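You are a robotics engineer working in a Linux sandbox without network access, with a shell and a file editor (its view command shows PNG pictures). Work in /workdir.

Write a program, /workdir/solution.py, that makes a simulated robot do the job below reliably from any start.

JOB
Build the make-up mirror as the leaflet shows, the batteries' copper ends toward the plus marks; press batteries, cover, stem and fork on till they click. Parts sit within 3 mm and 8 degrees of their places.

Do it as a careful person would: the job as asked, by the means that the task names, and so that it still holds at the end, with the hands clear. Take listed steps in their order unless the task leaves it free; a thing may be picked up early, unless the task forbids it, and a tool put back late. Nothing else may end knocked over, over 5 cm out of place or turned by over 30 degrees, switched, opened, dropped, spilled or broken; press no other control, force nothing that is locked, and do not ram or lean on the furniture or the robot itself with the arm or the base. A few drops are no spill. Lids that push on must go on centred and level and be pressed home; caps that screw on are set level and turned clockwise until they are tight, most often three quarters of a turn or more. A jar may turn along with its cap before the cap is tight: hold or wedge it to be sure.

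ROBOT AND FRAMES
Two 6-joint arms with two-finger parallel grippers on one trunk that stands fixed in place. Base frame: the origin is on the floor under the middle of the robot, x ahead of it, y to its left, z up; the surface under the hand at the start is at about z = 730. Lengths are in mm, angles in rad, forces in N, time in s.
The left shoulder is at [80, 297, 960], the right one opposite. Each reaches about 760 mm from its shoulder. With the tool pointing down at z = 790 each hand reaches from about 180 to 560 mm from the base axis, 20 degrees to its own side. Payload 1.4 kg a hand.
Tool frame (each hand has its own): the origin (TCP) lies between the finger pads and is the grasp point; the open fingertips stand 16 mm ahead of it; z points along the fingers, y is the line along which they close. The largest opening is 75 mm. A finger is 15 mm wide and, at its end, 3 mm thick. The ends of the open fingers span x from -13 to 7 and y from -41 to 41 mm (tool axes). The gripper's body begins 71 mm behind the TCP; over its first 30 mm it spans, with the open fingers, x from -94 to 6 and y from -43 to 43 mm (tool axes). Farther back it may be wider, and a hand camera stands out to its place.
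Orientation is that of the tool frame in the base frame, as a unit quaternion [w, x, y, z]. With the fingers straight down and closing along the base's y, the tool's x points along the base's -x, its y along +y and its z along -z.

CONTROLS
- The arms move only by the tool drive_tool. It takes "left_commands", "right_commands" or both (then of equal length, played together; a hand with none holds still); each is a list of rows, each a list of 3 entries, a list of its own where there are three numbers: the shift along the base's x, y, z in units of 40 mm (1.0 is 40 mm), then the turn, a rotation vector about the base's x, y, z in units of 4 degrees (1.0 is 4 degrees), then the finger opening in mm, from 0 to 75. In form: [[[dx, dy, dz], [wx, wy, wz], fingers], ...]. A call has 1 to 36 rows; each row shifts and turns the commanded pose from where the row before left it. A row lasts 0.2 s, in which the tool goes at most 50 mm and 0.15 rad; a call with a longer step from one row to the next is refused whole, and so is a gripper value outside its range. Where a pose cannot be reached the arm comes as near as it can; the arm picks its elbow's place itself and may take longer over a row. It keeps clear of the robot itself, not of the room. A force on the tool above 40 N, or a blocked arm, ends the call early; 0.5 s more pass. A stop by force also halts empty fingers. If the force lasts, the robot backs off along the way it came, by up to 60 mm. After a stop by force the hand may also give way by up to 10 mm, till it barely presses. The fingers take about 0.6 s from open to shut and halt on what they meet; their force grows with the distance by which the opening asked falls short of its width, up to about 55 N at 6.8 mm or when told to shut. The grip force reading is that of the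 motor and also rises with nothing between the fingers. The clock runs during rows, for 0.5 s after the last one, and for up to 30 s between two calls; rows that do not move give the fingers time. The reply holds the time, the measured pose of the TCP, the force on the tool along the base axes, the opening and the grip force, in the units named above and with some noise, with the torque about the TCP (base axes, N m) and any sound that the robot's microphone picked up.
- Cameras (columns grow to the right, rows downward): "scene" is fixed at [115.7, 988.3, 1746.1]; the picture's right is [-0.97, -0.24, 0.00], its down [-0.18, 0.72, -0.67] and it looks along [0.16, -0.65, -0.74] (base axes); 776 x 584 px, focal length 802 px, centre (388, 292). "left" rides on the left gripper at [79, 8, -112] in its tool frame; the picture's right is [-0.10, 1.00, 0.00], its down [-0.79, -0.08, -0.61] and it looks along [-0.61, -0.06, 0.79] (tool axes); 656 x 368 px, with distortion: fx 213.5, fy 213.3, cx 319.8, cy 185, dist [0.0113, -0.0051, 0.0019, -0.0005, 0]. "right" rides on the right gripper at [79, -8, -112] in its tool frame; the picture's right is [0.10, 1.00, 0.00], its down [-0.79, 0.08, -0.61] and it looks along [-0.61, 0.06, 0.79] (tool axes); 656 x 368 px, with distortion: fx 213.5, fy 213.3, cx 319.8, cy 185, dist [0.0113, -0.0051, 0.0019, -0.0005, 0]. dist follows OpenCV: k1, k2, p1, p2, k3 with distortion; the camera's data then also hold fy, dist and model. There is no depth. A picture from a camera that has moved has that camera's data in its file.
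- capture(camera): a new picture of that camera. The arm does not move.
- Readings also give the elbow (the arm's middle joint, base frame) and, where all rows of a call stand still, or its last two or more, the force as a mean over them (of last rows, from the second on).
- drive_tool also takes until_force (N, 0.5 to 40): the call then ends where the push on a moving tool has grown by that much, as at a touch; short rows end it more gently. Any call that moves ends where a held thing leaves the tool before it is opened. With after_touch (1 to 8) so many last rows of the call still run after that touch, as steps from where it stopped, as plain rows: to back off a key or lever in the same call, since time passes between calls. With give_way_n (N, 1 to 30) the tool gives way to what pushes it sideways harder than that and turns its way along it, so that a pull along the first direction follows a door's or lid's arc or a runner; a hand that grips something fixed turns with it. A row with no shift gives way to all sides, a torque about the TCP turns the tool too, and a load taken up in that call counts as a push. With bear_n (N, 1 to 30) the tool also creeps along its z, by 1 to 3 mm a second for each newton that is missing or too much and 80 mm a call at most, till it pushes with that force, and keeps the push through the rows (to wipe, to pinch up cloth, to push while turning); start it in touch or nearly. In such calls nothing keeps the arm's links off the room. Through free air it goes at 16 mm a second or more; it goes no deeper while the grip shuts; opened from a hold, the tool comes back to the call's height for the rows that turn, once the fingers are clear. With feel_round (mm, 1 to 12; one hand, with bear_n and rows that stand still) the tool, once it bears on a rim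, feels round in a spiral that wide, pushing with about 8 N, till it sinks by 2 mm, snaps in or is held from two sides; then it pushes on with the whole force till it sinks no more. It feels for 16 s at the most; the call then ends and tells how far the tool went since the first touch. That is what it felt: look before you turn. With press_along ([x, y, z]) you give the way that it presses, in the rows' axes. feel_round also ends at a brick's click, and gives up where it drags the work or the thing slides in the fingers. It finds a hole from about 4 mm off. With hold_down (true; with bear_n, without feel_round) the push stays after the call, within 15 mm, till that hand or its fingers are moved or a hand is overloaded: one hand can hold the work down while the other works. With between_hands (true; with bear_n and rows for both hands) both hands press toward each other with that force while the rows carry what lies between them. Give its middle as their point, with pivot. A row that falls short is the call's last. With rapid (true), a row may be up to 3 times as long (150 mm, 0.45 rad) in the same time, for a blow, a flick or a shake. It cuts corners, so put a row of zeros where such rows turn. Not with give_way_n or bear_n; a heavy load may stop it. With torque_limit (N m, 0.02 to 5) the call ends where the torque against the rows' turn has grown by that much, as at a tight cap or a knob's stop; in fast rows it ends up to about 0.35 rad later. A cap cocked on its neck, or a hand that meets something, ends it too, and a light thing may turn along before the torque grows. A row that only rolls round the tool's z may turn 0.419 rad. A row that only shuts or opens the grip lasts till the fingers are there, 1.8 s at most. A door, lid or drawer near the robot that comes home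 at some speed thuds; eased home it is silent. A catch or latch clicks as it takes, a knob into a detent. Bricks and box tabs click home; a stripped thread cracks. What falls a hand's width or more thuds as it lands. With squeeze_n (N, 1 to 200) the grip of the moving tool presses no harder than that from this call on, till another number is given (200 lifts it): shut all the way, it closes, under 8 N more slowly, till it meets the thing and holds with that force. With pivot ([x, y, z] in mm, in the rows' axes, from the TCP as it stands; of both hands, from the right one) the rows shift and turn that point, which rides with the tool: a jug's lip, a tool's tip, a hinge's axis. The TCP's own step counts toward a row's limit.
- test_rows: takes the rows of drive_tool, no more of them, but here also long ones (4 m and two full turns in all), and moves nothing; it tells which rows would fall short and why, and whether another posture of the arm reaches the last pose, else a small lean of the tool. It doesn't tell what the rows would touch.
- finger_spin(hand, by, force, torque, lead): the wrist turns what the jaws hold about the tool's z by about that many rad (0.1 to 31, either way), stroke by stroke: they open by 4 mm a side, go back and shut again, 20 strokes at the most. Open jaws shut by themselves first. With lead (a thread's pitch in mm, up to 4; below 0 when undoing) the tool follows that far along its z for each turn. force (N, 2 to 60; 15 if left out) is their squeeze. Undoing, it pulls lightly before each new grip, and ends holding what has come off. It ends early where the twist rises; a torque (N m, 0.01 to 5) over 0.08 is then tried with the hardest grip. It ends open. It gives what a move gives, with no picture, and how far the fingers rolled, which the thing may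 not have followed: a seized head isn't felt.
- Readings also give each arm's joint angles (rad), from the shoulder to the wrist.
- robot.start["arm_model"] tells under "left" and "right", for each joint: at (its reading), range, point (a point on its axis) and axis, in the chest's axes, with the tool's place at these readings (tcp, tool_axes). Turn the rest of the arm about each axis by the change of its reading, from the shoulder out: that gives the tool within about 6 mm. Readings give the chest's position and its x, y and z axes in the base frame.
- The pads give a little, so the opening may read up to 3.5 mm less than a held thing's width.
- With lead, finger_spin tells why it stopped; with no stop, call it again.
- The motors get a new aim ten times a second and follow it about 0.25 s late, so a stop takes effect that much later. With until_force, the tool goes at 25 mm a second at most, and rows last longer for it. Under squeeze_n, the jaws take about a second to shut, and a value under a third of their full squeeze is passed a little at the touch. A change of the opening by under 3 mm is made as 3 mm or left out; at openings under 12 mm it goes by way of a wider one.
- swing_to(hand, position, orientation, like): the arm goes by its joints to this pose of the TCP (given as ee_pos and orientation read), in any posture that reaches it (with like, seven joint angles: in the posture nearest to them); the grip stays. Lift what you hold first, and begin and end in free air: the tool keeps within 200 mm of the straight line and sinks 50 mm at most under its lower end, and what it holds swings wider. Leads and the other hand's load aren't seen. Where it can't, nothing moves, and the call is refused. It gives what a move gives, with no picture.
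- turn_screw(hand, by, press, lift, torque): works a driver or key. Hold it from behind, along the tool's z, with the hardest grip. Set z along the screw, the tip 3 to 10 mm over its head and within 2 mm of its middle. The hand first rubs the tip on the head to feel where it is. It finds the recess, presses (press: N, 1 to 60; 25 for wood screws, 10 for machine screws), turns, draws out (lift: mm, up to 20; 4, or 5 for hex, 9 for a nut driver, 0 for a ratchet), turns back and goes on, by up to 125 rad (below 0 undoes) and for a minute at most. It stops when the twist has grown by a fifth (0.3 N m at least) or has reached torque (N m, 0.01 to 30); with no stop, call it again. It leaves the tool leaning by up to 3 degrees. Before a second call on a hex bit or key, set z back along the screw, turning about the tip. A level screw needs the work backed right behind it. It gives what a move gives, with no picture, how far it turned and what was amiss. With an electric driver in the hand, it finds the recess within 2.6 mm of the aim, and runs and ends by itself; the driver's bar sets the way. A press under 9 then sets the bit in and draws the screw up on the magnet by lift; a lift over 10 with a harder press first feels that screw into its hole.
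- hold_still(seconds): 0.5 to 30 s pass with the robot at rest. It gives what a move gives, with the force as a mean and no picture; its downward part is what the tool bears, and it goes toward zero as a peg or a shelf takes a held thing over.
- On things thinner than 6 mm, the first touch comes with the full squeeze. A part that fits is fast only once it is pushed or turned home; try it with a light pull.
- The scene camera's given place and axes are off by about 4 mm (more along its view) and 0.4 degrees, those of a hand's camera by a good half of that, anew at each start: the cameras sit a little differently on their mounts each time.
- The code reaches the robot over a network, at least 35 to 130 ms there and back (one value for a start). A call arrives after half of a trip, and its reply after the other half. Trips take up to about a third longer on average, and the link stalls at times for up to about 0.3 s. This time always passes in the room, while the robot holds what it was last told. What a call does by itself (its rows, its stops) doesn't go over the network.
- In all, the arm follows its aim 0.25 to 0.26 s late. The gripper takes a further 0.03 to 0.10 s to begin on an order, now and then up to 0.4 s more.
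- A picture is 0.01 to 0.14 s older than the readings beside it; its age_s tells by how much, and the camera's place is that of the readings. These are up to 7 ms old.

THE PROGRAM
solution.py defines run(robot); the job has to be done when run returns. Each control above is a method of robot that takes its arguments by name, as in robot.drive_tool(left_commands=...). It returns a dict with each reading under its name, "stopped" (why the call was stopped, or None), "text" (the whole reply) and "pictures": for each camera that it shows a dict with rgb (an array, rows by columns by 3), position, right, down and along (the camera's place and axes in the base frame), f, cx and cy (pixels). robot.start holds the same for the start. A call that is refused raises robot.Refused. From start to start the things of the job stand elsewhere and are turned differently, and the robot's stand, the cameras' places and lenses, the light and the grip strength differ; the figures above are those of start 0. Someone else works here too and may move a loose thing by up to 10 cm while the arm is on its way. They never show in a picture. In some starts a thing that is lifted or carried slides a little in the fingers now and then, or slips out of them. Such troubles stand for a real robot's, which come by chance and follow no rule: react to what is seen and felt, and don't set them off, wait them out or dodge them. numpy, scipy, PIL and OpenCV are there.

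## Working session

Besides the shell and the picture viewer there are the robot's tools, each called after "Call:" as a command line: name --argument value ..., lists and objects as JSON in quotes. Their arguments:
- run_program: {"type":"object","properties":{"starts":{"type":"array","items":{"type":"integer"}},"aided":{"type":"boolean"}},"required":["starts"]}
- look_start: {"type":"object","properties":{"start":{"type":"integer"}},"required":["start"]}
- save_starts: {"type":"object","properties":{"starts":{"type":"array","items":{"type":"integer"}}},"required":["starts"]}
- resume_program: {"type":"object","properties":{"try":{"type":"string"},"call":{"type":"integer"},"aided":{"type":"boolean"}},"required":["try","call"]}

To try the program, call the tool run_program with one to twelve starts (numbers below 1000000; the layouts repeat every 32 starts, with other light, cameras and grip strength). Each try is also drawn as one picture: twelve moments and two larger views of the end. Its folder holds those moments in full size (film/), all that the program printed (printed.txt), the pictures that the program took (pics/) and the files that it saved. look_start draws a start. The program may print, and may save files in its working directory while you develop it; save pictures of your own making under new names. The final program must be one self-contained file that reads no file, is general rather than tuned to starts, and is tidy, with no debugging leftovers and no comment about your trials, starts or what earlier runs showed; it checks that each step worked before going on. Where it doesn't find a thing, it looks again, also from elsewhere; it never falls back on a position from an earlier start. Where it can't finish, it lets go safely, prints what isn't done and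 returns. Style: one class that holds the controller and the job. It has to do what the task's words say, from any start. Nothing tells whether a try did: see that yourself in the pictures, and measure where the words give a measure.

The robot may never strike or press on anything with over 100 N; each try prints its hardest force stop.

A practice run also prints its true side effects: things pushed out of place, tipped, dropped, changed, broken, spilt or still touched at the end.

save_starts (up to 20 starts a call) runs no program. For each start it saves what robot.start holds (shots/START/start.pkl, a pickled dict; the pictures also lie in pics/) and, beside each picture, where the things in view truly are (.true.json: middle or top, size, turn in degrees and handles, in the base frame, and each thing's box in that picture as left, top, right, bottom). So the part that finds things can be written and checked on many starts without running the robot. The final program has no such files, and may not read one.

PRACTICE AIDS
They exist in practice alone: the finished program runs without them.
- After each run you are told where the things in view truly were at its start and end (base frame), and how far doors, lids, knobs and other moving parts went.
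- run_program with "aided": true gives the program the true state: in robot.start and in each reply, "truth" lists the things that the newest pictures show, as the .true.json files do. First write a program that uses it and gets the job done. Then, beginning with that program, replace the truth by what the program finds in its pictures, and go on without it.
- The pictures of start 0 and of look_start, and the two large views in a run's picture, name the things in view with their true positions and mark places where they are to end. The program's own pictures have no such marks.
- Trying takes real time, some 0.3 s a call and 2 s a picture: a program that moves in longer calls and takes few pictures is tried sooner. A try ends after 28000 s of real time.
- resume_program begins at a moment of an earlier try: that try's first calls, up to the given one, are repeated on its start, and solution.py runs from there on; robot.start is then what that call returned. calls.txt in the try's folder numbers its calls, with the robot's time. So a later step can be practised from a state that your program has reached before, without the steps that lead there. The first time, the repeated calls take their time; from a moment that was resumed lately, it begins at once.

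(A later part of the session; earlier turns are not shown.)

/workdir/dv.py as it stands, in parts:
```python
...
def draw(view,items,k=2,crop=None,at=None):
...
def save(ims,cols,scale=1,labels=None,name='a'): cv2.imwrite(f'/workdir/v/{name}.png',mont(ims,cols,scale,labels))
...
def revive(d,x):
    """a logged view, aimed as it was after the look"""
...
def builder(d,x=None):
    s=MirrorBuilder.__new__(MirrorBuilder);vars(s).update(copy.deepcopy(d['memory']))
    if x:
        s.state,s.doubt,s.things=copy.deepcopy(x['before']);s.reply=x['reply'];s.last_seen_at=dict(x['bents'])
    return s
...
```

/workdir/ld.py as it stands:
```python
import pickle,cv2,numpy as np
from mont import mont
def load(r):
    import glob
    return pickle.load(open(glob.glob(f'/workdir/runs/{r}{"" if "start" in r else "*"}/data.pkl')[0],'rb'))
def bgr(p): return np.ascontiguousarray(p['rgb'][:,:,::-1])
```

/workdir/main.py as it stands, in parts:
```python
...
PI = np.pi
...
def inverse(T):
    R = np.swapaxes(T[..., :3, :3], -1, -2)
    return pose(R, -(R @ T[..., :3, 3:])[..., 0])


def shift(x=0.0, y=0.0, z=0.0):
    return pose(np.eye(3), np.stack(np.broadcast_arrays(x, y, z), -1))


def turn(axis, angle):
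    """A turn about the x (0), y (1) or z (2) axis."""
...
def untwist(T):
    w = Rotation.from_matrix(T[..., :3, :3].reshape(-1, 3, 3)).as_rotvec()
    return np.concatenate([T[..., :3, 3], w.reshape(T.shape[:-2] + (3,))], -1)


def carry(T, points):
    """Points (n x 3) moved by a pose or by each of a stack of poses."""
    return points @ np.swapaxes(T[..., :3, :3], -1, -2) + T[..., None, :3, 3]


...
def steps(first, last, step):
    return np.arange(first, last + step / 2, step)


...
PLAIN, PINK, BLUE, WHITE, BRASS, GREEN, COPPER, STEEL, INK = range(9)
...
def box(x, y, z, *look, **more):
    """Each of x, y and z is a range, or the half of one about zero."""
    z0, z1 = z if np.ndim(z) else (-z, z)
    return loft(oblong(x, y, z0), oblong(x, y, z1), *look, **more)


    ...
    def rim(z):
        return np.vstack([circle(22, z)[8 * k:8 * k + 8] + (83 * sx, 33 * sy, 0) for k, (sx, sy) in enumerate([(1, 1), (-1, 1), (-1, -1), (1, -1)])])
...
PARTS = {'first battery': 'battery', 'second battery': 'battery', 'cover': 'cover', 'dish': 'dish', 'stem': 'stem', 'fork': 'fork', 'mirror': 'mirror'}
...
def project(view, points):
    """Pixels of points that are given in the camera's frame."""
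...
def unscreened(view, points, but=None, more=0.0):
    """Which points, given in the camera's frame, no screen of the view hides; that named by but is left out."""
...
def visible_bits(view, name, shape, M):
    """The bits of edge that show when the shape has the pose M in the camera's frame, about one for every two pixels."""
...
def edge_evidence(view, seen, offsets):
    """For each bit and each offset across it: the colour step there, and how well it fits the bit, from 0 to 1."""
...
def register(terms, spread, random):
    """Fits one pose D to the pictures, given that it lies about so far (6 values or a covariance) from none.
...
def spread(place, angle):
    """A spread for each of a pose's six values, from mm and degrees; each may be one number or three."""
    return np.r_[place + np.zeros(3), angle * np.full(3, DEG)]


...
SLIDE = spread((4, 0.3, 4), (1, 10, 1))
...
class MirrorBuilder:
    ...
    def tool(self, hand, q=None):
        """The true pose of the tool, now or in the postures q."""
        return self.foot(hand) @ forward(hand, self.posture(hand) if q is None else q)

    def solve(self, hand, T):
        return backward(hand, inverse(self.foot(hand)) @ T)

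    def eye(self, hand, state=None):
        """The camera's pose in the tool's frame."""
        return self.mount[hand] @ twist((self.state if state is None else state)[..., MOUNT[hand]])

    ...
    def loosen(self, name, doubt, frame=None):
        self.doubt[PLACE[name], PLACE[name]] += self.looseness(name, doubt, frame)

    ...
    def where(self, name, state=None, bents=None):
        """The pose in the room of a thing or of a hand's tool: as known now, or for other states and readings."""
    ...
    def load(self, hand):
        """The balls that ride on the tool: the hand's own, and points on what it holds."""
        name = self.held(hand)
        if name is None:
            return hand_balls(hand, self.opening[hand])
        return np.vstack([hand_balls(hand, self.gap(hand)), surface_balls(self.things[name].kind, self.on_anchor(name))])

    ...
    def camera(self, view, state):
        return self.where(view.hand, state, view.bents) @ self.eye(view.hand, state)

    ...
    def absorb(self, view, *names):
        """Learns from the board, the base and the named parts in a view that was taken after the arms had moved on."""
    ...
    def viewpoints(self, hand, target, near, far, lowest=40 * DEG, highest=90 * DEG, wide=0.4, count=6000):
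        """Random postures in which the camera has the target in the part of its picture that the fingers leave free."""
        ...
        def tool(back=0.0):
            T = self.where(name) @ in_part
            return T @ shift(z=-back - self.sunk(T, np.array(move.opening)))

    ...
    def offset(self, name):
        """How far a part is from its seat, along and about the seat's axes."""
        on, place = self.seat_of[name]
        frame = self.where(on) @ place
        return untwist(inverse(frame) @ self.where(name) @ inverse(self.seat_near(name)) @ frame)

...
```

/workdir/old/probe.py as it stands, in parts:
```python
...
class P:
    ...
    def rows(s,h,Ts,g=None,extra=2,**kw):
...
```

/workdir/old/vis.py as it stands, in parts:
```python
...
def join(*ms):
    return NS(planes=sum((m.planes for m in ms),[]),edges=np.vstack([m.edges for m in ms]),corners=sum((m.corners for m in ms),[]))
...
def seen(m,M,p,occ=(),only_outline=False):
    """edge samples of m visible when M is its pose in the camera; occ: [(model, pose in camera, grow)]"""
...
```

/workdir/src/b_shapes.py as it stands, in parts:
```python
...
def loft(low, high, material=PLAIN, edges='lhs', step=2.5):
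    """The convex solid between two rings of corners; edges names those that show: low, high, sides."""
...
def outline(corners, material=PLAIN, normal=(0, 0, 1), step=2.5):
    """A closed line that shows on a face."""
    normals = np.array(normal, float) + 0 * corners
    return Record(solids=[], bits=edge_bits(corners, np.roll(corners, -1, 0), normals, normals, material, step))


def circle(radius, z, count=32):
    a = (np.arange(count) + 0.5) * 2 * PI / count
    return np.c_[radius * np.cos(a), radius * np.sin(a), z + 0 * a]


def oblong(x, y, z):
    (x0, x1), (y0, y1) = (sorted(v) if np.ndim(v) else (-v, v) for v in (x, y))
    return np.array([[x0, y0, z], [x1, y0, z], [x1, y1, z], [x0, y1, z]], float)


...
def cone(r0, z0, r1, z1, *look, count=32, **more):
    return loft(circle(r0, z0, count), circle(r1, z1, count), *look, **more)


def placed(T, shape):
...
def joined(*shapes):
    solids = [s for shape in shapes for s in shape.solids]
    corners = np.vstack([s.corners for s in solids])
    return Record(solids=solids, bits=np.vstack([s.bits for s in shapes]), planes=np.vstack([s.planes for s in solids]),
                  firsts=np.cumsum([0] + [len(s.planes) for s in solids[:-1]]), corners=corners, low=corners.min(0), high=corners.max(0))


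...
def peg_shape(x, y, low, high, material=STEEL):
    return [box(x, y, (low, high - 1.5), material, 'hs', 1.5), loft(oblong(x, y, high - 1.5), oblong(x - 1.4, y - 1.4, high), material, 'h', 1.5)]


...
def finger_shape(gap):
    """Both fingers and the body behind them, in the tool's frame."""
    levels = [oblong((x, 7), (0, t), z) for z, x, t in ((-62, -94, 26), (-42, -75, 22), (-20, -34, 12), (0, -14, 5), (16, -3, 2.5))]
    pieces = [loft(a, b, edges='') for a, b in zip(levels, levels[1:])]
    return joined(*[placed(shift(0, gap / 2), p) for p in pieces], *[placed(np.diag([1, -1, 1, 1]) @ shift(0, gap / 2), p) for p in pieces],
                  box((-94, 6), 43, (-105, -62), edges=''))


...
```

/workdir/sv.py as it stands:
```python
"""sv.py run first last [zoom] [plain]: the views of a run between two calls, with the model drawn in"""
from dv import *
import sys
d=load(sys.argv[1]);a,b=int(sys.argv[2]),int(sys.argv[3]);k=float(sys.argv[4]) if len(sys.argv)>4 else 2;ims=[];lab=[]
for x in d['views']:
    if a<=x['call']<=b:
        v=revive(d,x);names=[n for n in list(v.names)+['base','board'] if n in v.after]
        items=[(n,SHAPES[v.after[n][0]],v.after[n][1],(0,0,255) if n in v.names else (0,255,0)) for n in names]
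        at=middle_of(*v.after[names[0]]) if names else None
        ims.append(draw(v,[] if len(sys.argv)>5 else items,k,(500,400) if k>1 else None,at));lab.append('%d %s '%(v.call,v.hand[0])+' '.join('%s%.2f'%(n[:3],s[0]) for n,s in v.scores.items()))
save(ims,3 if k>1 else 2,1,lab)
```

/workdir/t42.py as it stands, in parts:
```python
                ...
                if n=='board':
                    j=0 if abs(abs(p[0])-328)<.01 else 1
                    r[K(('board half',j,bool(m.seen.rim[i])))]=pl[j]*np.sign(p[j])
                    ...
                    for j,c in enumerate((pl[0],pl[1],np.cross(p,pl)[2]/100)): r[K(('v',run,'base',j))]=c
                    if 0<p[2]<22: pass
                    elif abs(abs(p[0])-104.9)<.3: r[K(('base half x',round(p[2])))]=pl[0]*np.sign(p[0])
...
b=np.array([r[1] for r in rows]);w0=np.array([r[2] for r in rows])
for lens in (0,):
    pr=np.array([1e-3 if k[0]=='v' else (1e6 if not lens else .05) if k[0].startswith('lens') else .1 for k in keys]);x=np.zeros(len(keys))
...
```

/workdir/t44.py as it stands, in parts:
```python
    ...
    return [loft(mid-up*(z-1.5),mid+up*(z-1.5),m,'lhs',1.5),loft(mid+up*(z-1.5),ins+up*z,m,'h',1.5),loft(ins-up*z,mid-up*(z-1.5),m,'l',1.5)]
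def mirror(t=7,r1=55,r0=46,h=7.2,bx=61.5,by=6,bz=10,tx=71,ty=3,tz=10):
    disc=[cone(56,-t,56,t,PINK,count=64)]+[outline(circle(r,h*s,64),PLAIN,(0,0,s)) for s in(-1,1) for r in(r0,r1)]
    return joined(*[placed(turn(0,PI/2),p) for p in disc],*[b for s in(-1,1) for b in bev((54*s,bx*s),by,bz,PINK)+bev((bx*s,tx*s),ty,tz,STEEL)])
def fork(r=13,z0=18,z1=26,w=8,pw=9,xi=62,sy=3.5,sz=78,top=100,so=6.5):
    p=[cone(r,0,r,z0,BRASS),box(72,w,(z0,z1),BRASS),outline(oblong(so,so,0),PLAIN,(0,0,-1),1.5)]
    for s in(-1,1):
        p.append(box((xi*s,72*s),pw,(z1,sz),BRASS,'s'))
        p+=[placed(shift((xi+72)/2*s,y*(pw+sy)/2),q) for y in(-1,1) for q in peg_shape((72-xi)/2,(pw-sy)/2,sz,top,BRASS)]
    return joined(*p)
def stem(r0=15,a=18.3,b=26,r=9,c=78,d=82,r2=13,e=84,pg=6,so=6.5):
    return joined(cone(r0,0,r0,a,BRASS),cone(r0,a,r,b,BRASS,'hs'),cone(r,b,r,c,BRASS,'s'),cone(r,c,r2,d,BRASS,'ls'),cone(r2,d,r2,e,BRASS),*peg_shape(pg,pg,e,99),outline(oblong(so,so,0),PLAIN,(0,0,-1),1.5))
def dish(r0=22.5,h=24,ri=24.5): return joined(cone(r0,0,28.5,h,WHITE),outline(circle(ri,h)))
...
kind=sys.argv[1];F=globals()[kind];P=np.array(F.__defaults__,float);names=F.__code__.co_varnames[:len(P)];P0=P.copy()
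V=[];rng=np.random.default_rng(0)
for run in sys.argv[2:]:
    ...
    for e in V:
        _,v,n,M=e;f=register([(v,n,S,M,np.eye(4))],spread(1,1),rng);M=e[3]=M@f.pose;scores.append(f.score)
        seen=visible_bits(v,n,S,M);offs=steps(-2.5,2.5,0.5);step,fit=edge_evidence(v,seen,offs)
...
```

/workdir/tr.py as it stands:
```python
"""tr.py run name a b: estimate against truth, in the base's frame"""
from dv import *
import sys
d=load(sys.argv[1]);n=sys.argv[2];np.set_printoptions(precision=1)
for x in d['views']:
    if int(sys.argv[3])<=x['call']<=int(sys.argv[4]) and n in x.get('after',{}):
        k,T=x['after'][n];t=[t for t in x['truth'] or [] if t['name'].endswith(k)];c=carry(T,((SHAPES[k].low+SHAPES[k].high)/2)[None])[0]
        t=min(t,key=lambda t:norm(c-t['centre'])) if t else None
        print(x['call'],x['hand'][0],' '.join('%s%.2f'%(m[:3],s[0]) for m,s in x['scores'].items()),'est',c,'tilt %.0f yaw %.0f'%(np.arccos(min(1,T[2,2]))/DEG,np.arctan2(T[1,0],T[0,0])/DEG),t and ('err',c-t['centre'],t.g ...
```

View /workdir/v/a.png

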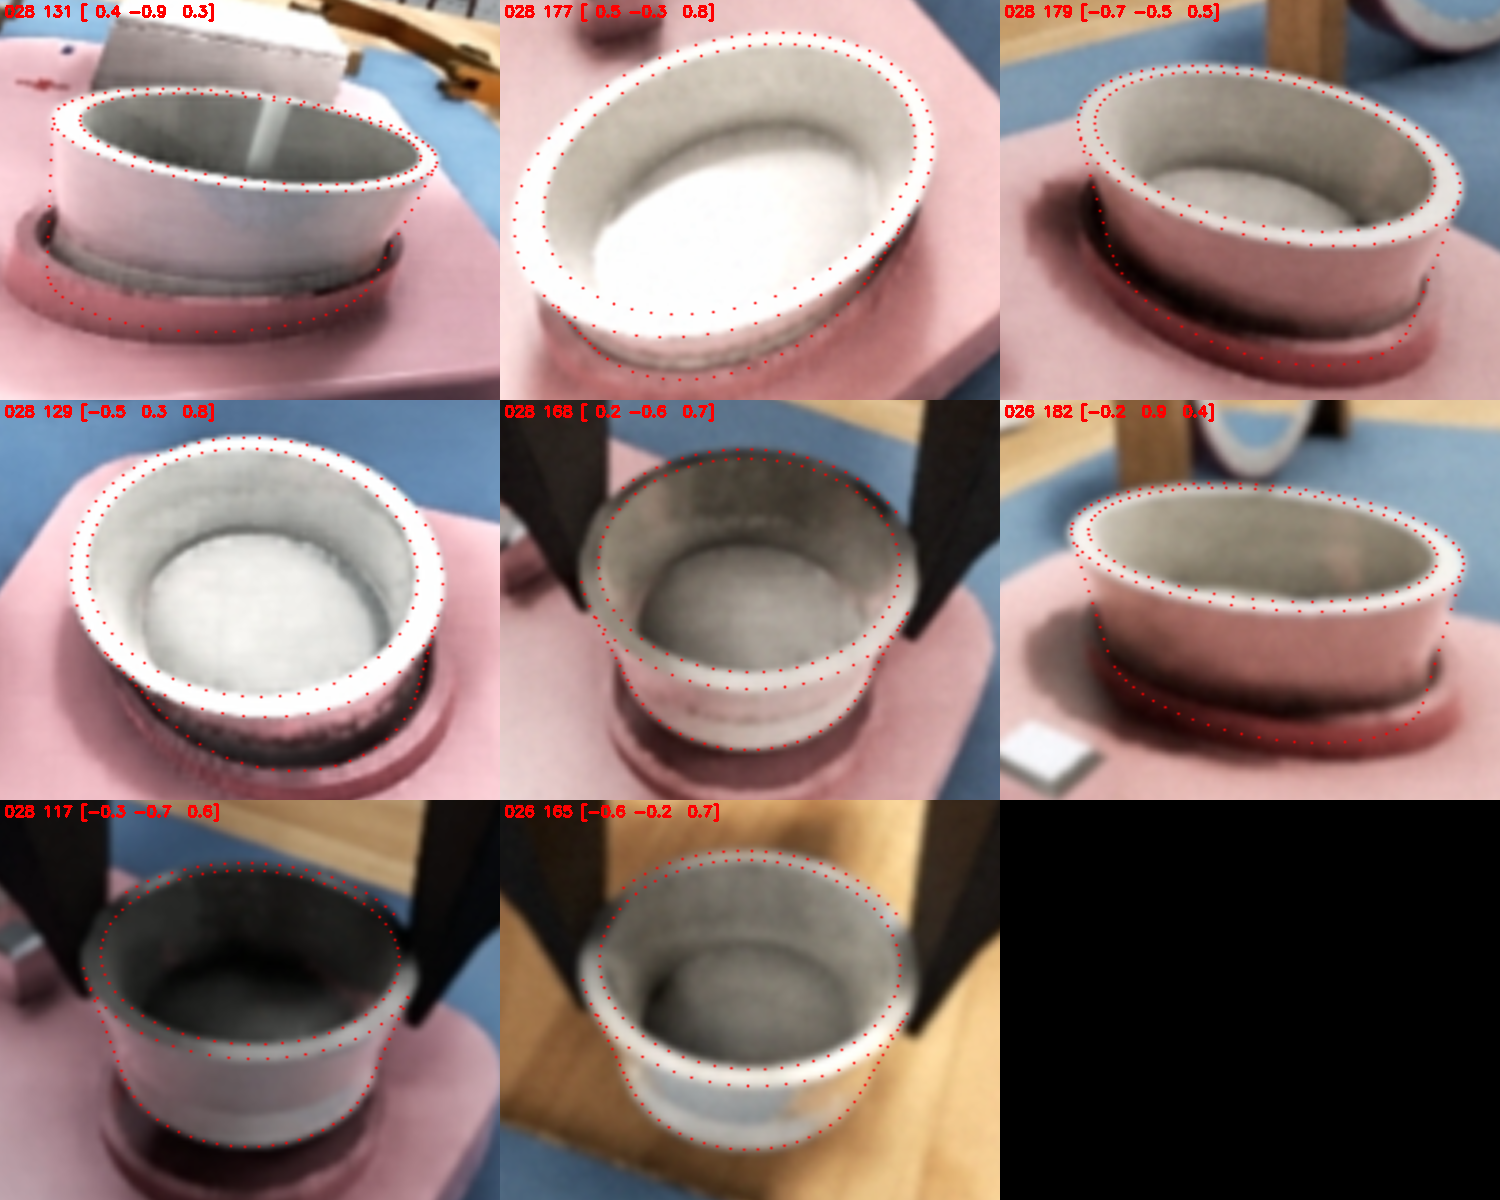

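```bash
cd /workdir && ./ed <<'E'
@@ b_shapes
<<<<
    pieces = [loft(rim(0.8), rim(21.7), PINK), *peg_shape(6, 6, 22, 37)]
====
    pieces = [loft(rim(0.8), rim(21.7), PINK), *peg_shape(6, 6, 22, 37), placed(shift(64), cone(27.7, 22, 27.7, 28, count=16, edges=''))]
>>>>
[[[[ def fork_shape(): ... def finger_shape(gap):
def fork_shape():
    pieces = [cone(13, 0, 13, 18.2, BRASS), box(72, 8.2, (18.2, 26), BRASS), SOCKET]
    for s in (-1, 1):
        pieces.append(box((62 * s, 72 * s), 9, (26, 78), BRASS, 's'))
        pieces += [placed(shift(67 * s, y), piece) for y in (-6.25, 6.25) for piece in peg_shape(5, 2.75, 78, 100, BRASS)]
    return joined(*pieces)


def mirror_shape():
    disc = [cone(56, -7, 56, 7, PINK, count=64)] + [outline(circle(r, 7.3 * s, 64), PLAIN, (0, 0, s)) for s in (-1, 1) for r in (46, 55)]
    pin = []
    for x0, x1, y, material in ((54, 61.5, 6, PINK), (61.5, 71, 3, STEEL)):
        rings = [oblong((x0, x1 - bevel), y - bevel, z) for z, bevel in ((-10, 1.4), (-8.5, 0), (8.5, 0), (10, 1.4))]
        pin += [loft(low, high, material, edges, 1.5) for low, high, edges in zip(rings, rings[1:], ('l', 'lhs', 'h'))]
    return joined(*[placed(turn(0, PI / 2), piece) for piece in disc], *[placed(turn(2, a), piece) for a in (0, PI) for piece in pin])


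]]]]
<<<<
STEM_ENDS = [*peg_shape(6, 6, 84, 99), outline(oblong(6.5, 6.5, 0), PLAIN, (0, 0, -1), 1.5)]
====
SOCKET = outline(oblong(6.3, 6.3, 0), PLAIN, (0, 0, -1), 1.5)
STEM_ENDS = [*peg_shape(6, 6, 84, 99), SOCKET]
>>>>
<<<<
    'dish': joined(cone(23.5, 0, 28.5, 24, WHITE), outline(circle(25.5, 24))),
    'stem': joined(cone(15, 0, 15, 18.3, BRASS), cone(15, 18.3, 9, 26, BRASS, 'hs'), cone(9, 26, 9, 78, BRASS, 's'), cone(9, 78, 13, 82, BRASS, 'ls'),
====
    'dish': joined(cone(23, 0, 23, 4, WHITE, 'ls'), cone(23, 4, 28.5, 24, WHITE, 'hs'), outline(circle(25, 24))),
    'stem': joined(cone(15, 0, 15, 18, BRASS), cone(15, 18, 9, 26, BRASS, 'hs'), cone(9, 26, 9, 78, BRASS, 's'), cone(9, 78, 13, 82, BRASS, 'ls'),
>>>>
<<<<
200, 0.9, 27, 0)
====
200, 0.9, 26, 0)
>>>>
@@ e_look
<<<<
        cover = H @ self.doubt @ H.T + np.diag((spread(0.2, 0.25) if name in PARTS else spread((0.1, 0.1, 0.2), 0.03)) ** 2)
====
        cover = H @ self.doubt @ H.T + np.diag(BLUR.get(name, spread(0.2, 0.25)) ** 2)
>>>>
<<<<
wider.merit > fit.merit + 3 else (fit, upset)
====
wider.merit > fit.merit + (7 if name == 'base' else 3) else (fit, upset)
>>>>
<<<<
            cost[k] += 3 * (1 - unscreened(view, carry(inverse(view.camera), points), name).mean())
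====
            local = carry(inverse(view.camera), points)
            framed = (np.abs(local[:, :2] / local[:, 2:] + (0, 0.2)) < (1.3, 0.62)).all(1)
            cost[k] += 3 * (1 - (framed & unscreened(view, local, name)).mean())
>>>>
@@ d_motion
<<<<
SHOVE = spread((7, 7, 2), (4, 4, 10))
====
SHOVE = spread((7, 7, 2), (4, 4, 10))

# How far even a good fit in one picture may be off.
BLUR = {'board': spread(0.4, 0.08), 'base': spread((0.15, 0.15, 0.3), 0.1)}
>>>>
E
python - <<'E'
from dv import *
s=builder(load('028_start37'));s.grips=None
q,c=s.viewpoints('left',np.array([450,0,800.]),150,300)
l=carry(inverse(c),np.array([[450,0,800.]]))[:,0];print((l[:,:2]/l[:,2:]).min(0),(l[:,:2]/l[:,2:]).max(0))
l=carry(inverse(s.eye('left')),np.array([[2,0,16.],[7,0,-20]]));print(l[:,:2]/l[:,2:])
E
cat > t45.py <<'E'
"""replay the looks of a run between two calls with the present code; offset of a part from its seat"""
from dv import *
import sys
np.set_printoptions(precision=1)
d=load(sys.argv[1]);name=sys.argv[2];s=None
for x in d['views']:
    if int(sys.argv[3])<=x['call']<=int(sys.argv[4]) and 'after' in x:
        if s is None or s.things[name].anchor!=x['before'][2][name].anchor:
            s=builder(d,x);s.done=set(list(PARTS)[:list(PARTS).index(name)]);s.lost=set()
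        v=revive(d,x);v.scores={};s.bent=lambda h:x['bents'][h]
        if s.things[name].anchor==x['hand']: s.loosen(name,0.12*SLIDE,s.tool(x['hand']));s.loosen('base', spread((0.4, 0.4, 0), (0, 0, 0.2)))
        s.absorb(v,*x['names'])
        t={t['name'].split()[-1]:np.array(t['centre']) for t in x['truth']};on=s.seat_of[name][0]
        tr=(t[PARTS[name]]-t[on])@s.where(on)[:3,:3] if on in t and PARTS[name] in t else None
        print(x['call'],x['hand'][0],' '.join('%s%.2f%s'%(m[:3],a[0],'!'*int(a[2])) for m,a in v.scores.items()),s.offset(name)/spread(1,1),'true',tr,'| fork on base',untwist(inverse(s.where('base'))@s.where('fork')@shift(z=88))[:3] if name=='mirror' else '')
E
python t45.py 028_start37 mirror 262 334
```

```text
[-0.42 -0.52] [ 0.42 -0.15]
[[-0.01 -0.1 ]
 [-0.02  0.02]]
264 r boa0.67 bas0.70 mir0.50 [-225.3  -64.9 -134.5    0.4   -0.4    0.1] true [-225.1  -64.8  -96.4] | fork on base [  0.    0.8 194.2]
266 r boa0.72 bas0.73 mir0.48 [-225.4  -64.9 -134.5    0.3   -0.7    0.2] true [-225.2  -64.7  -96.4] | fork on base [  0.1   0.8 194.2]
270 r boa0.71 bas0.75 mir0.56 [-224.5  -65.2  -99.3   -4.4    0.3   -1. ] true [-225.   -64.8  -57.4] | fork on base [  0.1   0.8 194.2]
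272 r boa0.65 bas0.85 mir0.37 [-0.8  1.3 49.6  0.4  0.3 -0.1] true [-1.8  1.5 91. ] | fork on base [  0.1   0.8 194.2]
274 r boa0.69 bas0.87 mir0.35 [-0.3  1.2 29.8  0.6  0.3 -0.1] true [-1.9  0.4 71. ] | fork on base [  0.1   0.8 194.2]
276 l boa0.73 bas0.55 ste0.30 for0.63 mir0.36 [-3.2 -1.7 33.7  0.1  0.7  0.8] true [-2.2 -0.1 71. ] | fork on base [ -0.3   0.2 194.4]
284 r boa0.70 bas0.87 mir0.45 [-0.1 -0.1 34.8 -0.4  0.3 -0. ] true [ 0.9  1.8 73. ] | fork on base [ -0.4   0.2 194.4]
285 l boa0.76 bas0.57 ste0.31 for0.65 mir0.36 [-1.  -0.5 35.  -0.2  1.1 -0. ] true [ 0.7  1.6 72. ] | fork on base [ -0.5   0.  194.6]
295 r boa0.72 bas0.89 mir0.37 [-0.9 -1.  33.8 -0.5  1.   0. ] true [ 0.7  0.5 72. ] | fork on base [ -0.5   0.  194.6]
296 l boa0.76 bas0.56 ste0.30 for0.64 mir0.33 [-1.5 -1.2 34.5 -0.3  1.3 -0. ] true [ 0.6  0.4 72. ] | fork on base [ -0.6  -0.1 194.7]
302 r boa0.70 bas0.89 mir0.43 [ 1.6 -0.5 33.7 -0.2 -0.   0. ] true [ 2.6  1.3 72. ] | fork on base [ -0.6  -0.1 194.8]
304 l boa0.74 bas0.67 ste0.36 for0.60 mir0.31 [ 1.6 -0.3 36.4 -0.3  0.5  0. ] true [ 2.7  1.3 74. ] | fork on base [ -0.5  -0.1 194.9]
310 r boa0.68 bas0.88 mir0.44 [-1.2 -0.8 33.9  0.  -0.7  0.2] true [ 0.7  1.4 71. ] | fork on base [ -0.6  -0.2 194.9]
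311 l boa0.78 bas0.67 ste0.38 for0.59 mir0.31 [-0.7 -0.5 33.9  0.  -0.5  0.1] true [ 0.8  1.5 71. ] | fork on base [ -0.4  -0.1 195. ]
317 r boa0.71 bas0.89 mir0.46 [-0.3 -0.5 37.9 -0.3 -0.4 -0.1] true [ 0.8  1.4 75. ] | fork on base [ -0.4  -0.1 195. ]
318 l boa0.77 bas0.67 ste0.36 for0.59 mir0.32 [-0.3 -0.2 37.7 -0.2 -0.5 -0.2] true [ 0.8  1.5 75. ] | fork on base [ -0.3  -0.1 195. ]
329 r boa0.70 bas0.84 for0.34 mir0.37 [-0.7 -0.8  2.1 -1.6  1.6 -0.2] true [-0.2  0.1 38. ] | fork on base [ -0.6  -0.1 194.6]
332 r boa0.67 bas0.88 for0.29 mir0.35 [-0.8 -0.9  2.3 -1.   0.9 -0.2] true [-0.1  0.1 38. ] | fork on base [ -0.5   0.  194.6]
334 r boa0.67 bas0.78 ste0.22 for0.47 mir0.45! [-2.1 -2.  -1.2 -0.5 -1.1  0.4] true [-0.1  0.1 38. ] | fork on base [ -0.5   0.1 194.7]
```

```bash
cd /workdir && python tr.py 028_start37 base 0 340 | awk 'NR%4==0' | sed "s/array//; s/'err',//" | cut -c1-170;  python sv.py 028_start37 274 285 1
```

```text
16 r boa0.60 bas0.46 est [492.1 -30.4 758.9] tilt 0 yaw -88 ( ([ 3.1, -1.4,  0.9]), 0, -87.0) gap 0.0
25 l boa0.68 bas0.52 est [492.8 -30.5 758.9] tilt 0 yaw -88 ( ([ 3.8, -1.5,  0.9]), 0, -87.0) gap 0.0
33 l boa0.64 bas0.49 est [491.6 -28.1 758.9] tilt 0 yaw -87 ( ([2.6, 0.9, 0.9]), 0, -87.0) gap 0.0
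41 l boa0.73 bas0.42 fir0.43 est [492.4 -29.4 758.9] tilt 0 yaw -87 ( ([ 3.4, -0.4,  0.9]), 0, -87.0) gap 31.9
58 l boa0.72 bas0.46 fir0.58 est [491.2 -29.  758.9] tilt 0 yaw -87 ( ([2.2, 0. , 0.9]), 0, -87.0) gap 12.5
77 l boa0.75 bas0.45 sec0.54 est [492.2 -28.4 758.9] tilt 0 yaw -87 ( ([2.2, 0.6, 0.9]), 0, -87.0) gap 32.4
90 l boa0.71 bas0.72 sec0.62 est [492.2 -28.1 758.9] tilt 0 yaw -87 ( ([2.2, 0.9, 0.9]), 0, -87.0) gap 31.9
101 l boa0.71 bas0.58 sec0.53 est [492.2 -26.6 758.9] tilt 0 yaw -87 ( ([2.2, 2.4, 0.9]), 0, -87.0) gap 13.0
122 l boa0.76 bas0.45 cov0.76 est [491.9 -26.9 758.9] tilt 0 yaw -87 ( ([1.9, 2.1, 0.9]), 0, -88.0) gap 55.0
135 r boa0.45 bas0.37 cov0.51 est [492.  -27.  758.9] tilt 0 yaw -87 ( ([2. , 2. , 0.9]), 0, -88.0) gap 0.0
157 r boa0.71 bas0.58 dis0.73 est [493.4 -27.5 758.9] tilt 0 yaw -88 ( ([3.4, 1.5, 0.9]), 0, -88.0) gap 74.4
168 r boa0.72 bas0.56 dis0.51 est [492.5 -27.8 758.9] tilt 0 yaw -87 ( ([2.5, 1.2, 0.9]), 0, -88.0) gap 55.9
182 r boa0.59 bas0.42 ste0.39 est [491.9 -27.8 758.9] tilt 0 yaw -87 ( ([1.9, 1.2, 0.9]), 0, -88.0) gap 41.5
193 r boa0.69 bas0.86 ste0.42 est [491.6 -27.8 758.9] tilt 0 yaw -87 ( ([1.6, 1.2, 0.9]), 0, -88.0) gap 17.0
211 l boa0.72 bas0.53 for0.47 est [491.8 -28.1 758.9] tilt 0 yaw -87 ( ([1.8, 0.9, 0.9]), 0, -88.0) gap 31.9
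225 l boa0.77 bas0.52 for0.49 est [492.6 -29.3 758.9] tilt 0 yaw -87 ( ([ 2.6, -0.3,  0.9]), 0, -88.0) gap 26.4
236 l ste0.42 for0.41 est [492.2 -28.6 758.9] tilt 0 yaw -87 ( ([2.2, 0.4, 0.9]), 0, -88.0) gap 9.4
252 r boa0.73 bas0.91 ste0.28 for0.48 est [491.8 -28.  758.9] tilt 0 yaw -87 ( ([1.8, 1. , 0.9]), 0, -88.0) gap 0.0
272 r boa0.66 bas0.85 mir0.32 est [491.8 -27.8 758.9] tilt 0 yaw -87 ( ([1.8, 1.2, 0.9]), 0, -88.0) gap 13.7
285 l boa0.76 bas0.51 ste0.32 for0.61 mir0.37 est [491.5 -27.9 758.9] tilt 0 yaw -87 ( ([1.5, 1.1, 0.9]), 0, -88.0) gap 0.0
304 l boa0.72 bas0.66 ste0.37 for0.56 mir0.34 est [491.5 -28.  758.9] tilt 0 yaw -87 ( ([1.5, 1. , 0.9]), 0, -88.0) gap 0.0
318 l boa0.72 bas0.66 ste0.38 for0.54 mir0.33 est [491.5 -28.  758.9] tilt 0 yaw -88 ( ([1.5, 1. , 0.9]), 0, -88.0) gap 0.0
```

View /workdir/v/a.png

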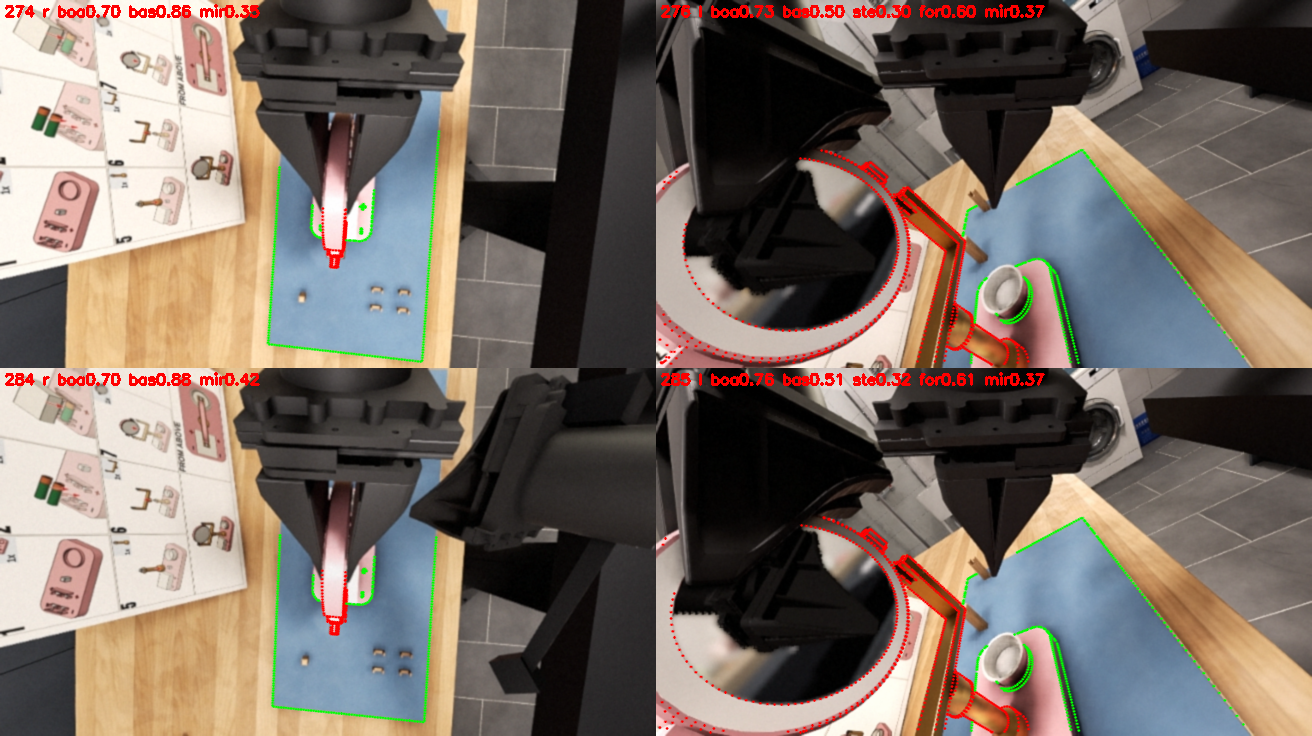

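```bash
cd /workdir && sed -i 's/for lens in (0,)/for lens in (1,)/; s/abs(abs(p\[0\])-328)<.01/abs(abs(p[0])-328.5)<.01/; s/if 0<p\[2\]<22: pass/if 1<p[2]<21: pass/' t42.py && python t42.py 028_start32 028_start35 028_start36 028_start37 | tr ';' '\n' | grep -E "lens|rms" | sed 's/028_start//' | tr '\n' ';'; cat >> t45.py <<'E'
        if str(x['call']) in sys.argv[5:]:
            T=s.where(name);ims=globals().setdefault('ims',[])
            for p in((-62,0,-10),(62,0,-10),(0,0,20)): ims.append(draw(v,[(m,SHAPES[s.things[m].kind],s.where(m),(0,0,255) if m==name else (0,255,0)) for m in (name,on)],4,(500,400),carry(T,np.array([p],float))[0]))
            save(ims,3)
E
python t45.py 028_start37 mirror 262 334 284 285 334 >/dev/null
```

```text
rms 0.2131434432945337 before 0.30849123461899636; lens c 32 left 0 -0.54±0.15; lens c 32 left 1 -0.70±0.21; lens c 32 right 0 0.06±0.19; lens c 32 right 1 -0.48±0.15; lens c 35 left 0 -0.56±0.11; lens c 35 left 1 -0.95±0.30; lens c 35 right 0 0.26±0.21; lens c 35 right 1 -0.67±0.23; lens c 36 left 0 -0.14±0.20; lens c 36 left 1 -0.38±0.18; lens c 36 right 0 -0.39±0.26; lens c 36 right 1 -0.31±0.28; lens c 37 left 0 -0.74±0.16; lens c 37 left 1 -1.46±0.21; lens c 37 right 0 -0.37±0.21; lens c 37 right 1 -0.51±0.24; lens f% 32 left -0.26±0.10; lens f% 32 right -0.35±0.10; lens f% 35 left -0.32±0.12; lens f% 35 right 0.06±0.13; lens f% 36 left -0.09±0.09; lens f% 36 right -0.03±0.18; lens f% 37 left -0.41±0.09; lens f% 37 right -0.19±0.10; lens k% 32 left 0.04±0.04; lens k% 32 right 0.20±0.04; lens k% 35 left 0.06±0.03; lens k% 35 right 0.36±0.07; lens k% 36 left 0.01±0.02; lens k% 36 right -0.10±0.07; lens k% 37 left 0.10±0.03; lens k% 37 right 0.08±0.03;
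```

View /workdir/v/a.png

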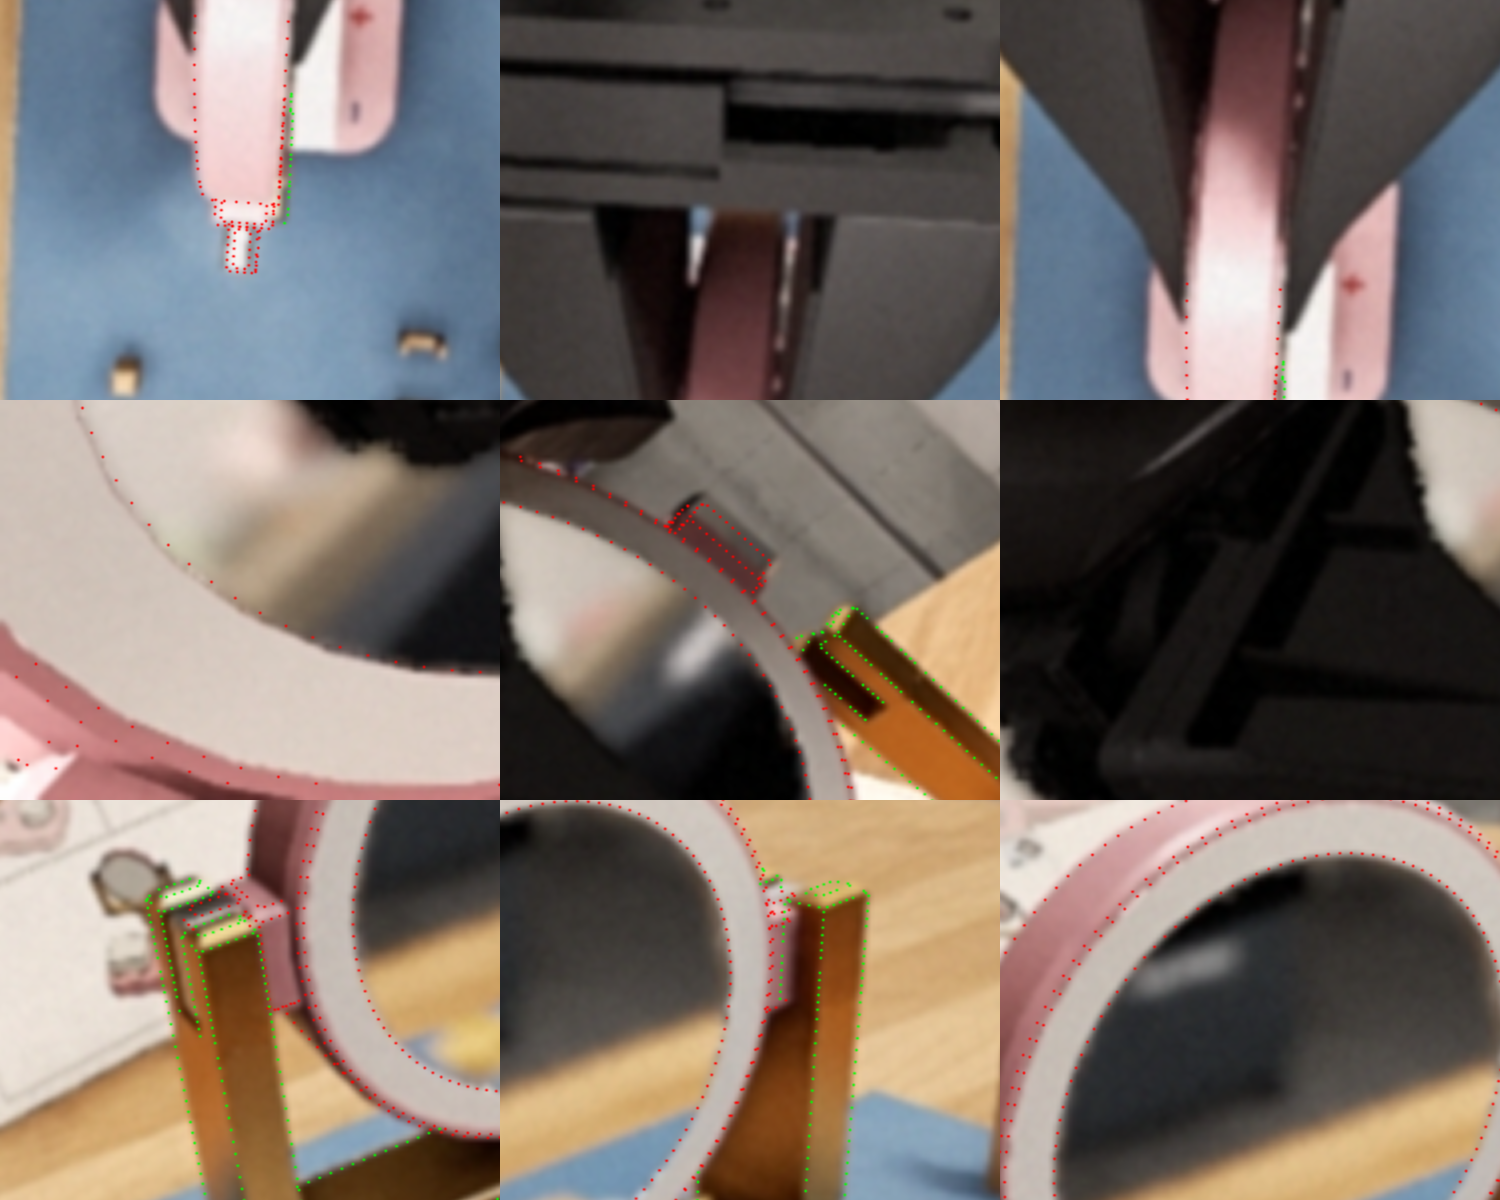

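```bash
cd /workdir && ./ed <<'E'
@@ c_vision
<<<<
centre=np.array([picture['cx'], picture['cy']]))
====
centre=np.array([picture['cx'], picture['cy']]) - 0.5)
>>>>
E
sed -i 's/def mirror(t=7,r1=55,r0=46,h=7.2,bx=61.5,by=6,bz=10,tx=71,ty=3,tz=10):/def mirror(r=55,t=7,r1=54,r0=45,h=7.2,bx=61.5,by=6,bz=10,ty=3,tz=10):\n    tx=71/; s/cone(56,-t,56,t/cone(r,-t,r,t/; s/spread(1,1),rng)/spread(1.5,1),rng)/' t44.py; R="024_start34 026_start32 026_start33 027_start35 028_start35 028_start36 028_start37"; python t44.py mirror $R
```

```text
21 views
score 0.476 r 54.84±0.04 t 7.08±0.02 r1 53.74±0.05 r0 44.92±0.04 h 7.29±0.02 bx 61.33±0.04 by 6.06±0.03 bz 10.17±0.04 ty 3.03±0.02 tz 10.05±0.03
score 0.475 r 54.66±0.04 t 7.13±0.01 r1 53.27±0.04 r0 44.77±0.04 h 7.38±0.02 bx 61.20±0.04 by 6.13±0.02 bz 10.38±0.04 ty 3.09±0.02 tz 10.20±0.03
```

```bash
cd /workdir && python - <<'E'
s=open('t44.py').read()
head=s[:s.index('V=[];rng')]
open('t46.py','w').write(head+'''
rng=np.random.default_rng(0);G=[]
for a in sys.argv[2:]:
    run,lo,hi=a.split(':');d=load(run);V=[];T=None
    X=[x for x in d['views'] if int(lo)<=x['call']<=int(hi) and kind in x.get('after',{})]
    A=X[-1]['after'];T=A[kind][1]
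    for x in X:
        v=revive(d,x);v.camera=A['board'][1]@inverse(x['after']['board'][1])@v.camera
        f=register([(v,n,SHAPES[n],np.eye(4),inverse(v.camera)@A[n][1]) for n in ('board','base')],spread(1.5,0.4),rng);v.camera=v.camera@inverse(f.pose)
        if len(visible_bits(v,kind,SHAPES[kind],inverse(v.camera)@T).local)>40: V.append(v)
    G.append([V,T]);print(a,len(V))
for it in range(4):
    S=F(*P);dS=np.stack([(F(*(P+1e-4*e)).bits[:,:3]-S.bits[:,:3])/1e-4 for e in np.eye(len(P))],-1);tree=cKDTree(S.bits[:,:3])
    N=np.eye(len(P))*.1;g=.1*(P0-P);scores=[]
    for e in G:
        V,T=e;f=register([(v,kind,S,inverse(v.camera)@T,np.eye(4)) for v in V],spread(1,1),rng);T=e[1]=T@f.pose;scores.append(f.score);rows=[]
        for k,v in enumerate(V):
            M=inverse(v.camera)@T;seen=visible_bits(v,kind,S,M);offs=steps(-2.5,2.5,0.5);step,fit=edge_evidence(v,seen,offs)
            a,b,c=step[:,:-2],step[:,1:-1],step[:,2:];peak=(b>=a)&(b>c)
            at=np.where(peak,offs[1:-1]+0.25*(a-c)/np.minimum(a-2*b+c,-1e-6),0);merit=peak*fit[:,1:-1]
            ch=np.arange(len(at)),(merit*np.exp(-(at/2.5)**2*1.5)).argmax(1);at=at[ch];w=merit[ch]*np.minimum(seen.length,3)/3/(1+(at/.8)**2)
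            pull=np.stack([((project(v,seen.points+0.1*ax)-seen.pixels)*seen.across).sum(1)*10 for ax in M[:3,:3].T],1)
            sh=np.zeros((len(at),2*len(V)));sh[:,2*k:2*k+2]=seen.across
            rows.append((np.einsum('ij,ijk->ik',pull,dS[tree.query(seen.local)[1]]),np.c_[pull,np.cross(seen.local,pull)/50,seen.rim,sh],at,w))
        A,B,at,w=(np.concatenate(c) for c in zip(*rows))
        Q=np.linalg.solve((B.T*w)@B+np.diag([.02]*6+[20]+[.5]*2*len(V)),(B.T*w)@np.c_[A,at]);R=np.c_[A,at]-B@Q
        N+=(A.T*w)@R[:,:-1];g+=(A.T*w)@R[:,-1]
    P=P+np.linalg.solve(N,g)
    if it in(0,3): print('score %.3f'%np.mean(scores),' '.join('%s %.2f'%a for a in zip(names,P)))
''')
E
python t46.py mirror 028_start37:10:266 028_start36:10:200 028_start35:10:120 026_start33:10:190
```

```text
028_start37:10:266 25
028_start36:10:200 32
028_start35:10:120 14
026_start33:10:190 22
score 0.443 r 54.83 t 7.09 r1 54.12 r0 44.87 h 7.35 bx 61.46 by 6.19 bz 10.06 ty 3.07 tz 9.92
score 0.451 r 54.61 t 7.24 r1 54.41 r0 44.80 h 7.37 bx 61.41 by 6.34 bz 10.14 ty 3.14 tz 9.96
```

```bash
cd /workdir && sed -i 's/def mirror(r=55,t=7,r1=54,r0=45,/def mirror(r=56,t=7,r1=55,r0=46,/; s/^def dish.*/def dish(r0=23,r=28.5,h=24,ri=25,f=4): return joined(cone(r0,0,r0,f,WHITE,"ls"),cone(r0,f,r,h,WHITE,"hs"),outline(circle(ri,h)))/; s/^def cover.*/def cover(x=33.5,y=27.5,h=24): return joined(box(x,y,(0,h),WHITE))/; s/def fork(r=13,/def fork(X=72,r=13,/; s/box(72,w/box(X,w/; s/(xi\*s,72\*s)/(xi*s,X*s)/; s/(xi+72)/(xi+X)/; s/(72-xi)/(X-xi)/; s/pg=6,so=6.5)/pg=6,so=6.3,top=99)/; s/peg_shape(pg,pg,e,99)/peg_shape(pg,pg,e,top)/' t46.py
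(python t46.py mirror 028_start37:10:266 028_start36:10:200 028_start35:10:120 026_start33:10:190;  python t46.py fork 028_start37:10:213 028_start36:10:190 028_start35:10:120; python t46.py stem 028_start37:10:184 028_start36:10:138 028_start35:10:120) > o1.txt & (python t46.py dish 028_start37:10:159 028_start36:10:100 028_start35:10:100;  python t46.py cover 028_start37:10:117 028_start37:157:200 028_start36:130:200 028_start35:10:70) > o2.txt; wait; cat o1.txt o2.txt
```

```text
028_start37:10:266 25
028_start36:10:200 32
028_start35:10:120 14
026_start33:10:190 22
score 0.399 r 55.50 t 7.00 r1 54.83 r0 45.33 h 7.30 bx 61.30 by 6.16 bz 10.08 ty 3.05 tz 9.91
score 0.452 r 54.79 t 7.14 r1 54.58 r0 44.85 h 7.33 bx 61.31 by 6.31 bz 10.13 ty 3.11 tz 9.88
028_start37:10:213 27
028_start36:10:190 18
028_start35:10:120 16
score 0.290 X 72.02 r 13.09 z0 18.34 z1 26.44 w 8.22 pw 9.00 xi 61.92 sy 3.56 sz 78.00 top 100.10 so 6.28
score 0.304 X 71.88 r 13.07 z0 18.62 z1 26.59 w 8.52 pw 8.97 xi 61.75 sy 3.56 sz 78.00 top 99.84 so 6.23
028_start37:10:184 15
028_start36:10:138 15
028_start35:10:120 9
score 0.350 r0 14.89 a 18.23 b 25.86 r 9.00 c 77.95 d 82.09 r2 13.01 e 84.13 pg 6.14 so 6.15 top 99.09
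score 0.356 r0 14.83 a 18.20 b 25.77 r 9.01 c 78.00 d 82.18 r2 13.01 e 84.22 pg 6.18 so 6.11 top 99.17
028_start37:10:159 6
028_start36:10:100 5
028_start35:10:100 1
score 0.495 r0 23.66 r 28.90 h 23.63 ri 25.25 f 6.60
score 0.534 r0 23.96 r 29.14 h 23.94 ri 25.53 f 9.08
028_start37:10:117 9
028_start37:157:200 15
028_start36:130:200 6
028_start35:10:70 4
score 0.585 x 33.61 y 27.58 h 23.41
score 0.598 x 33.62 y 27.61 h 23.27
```

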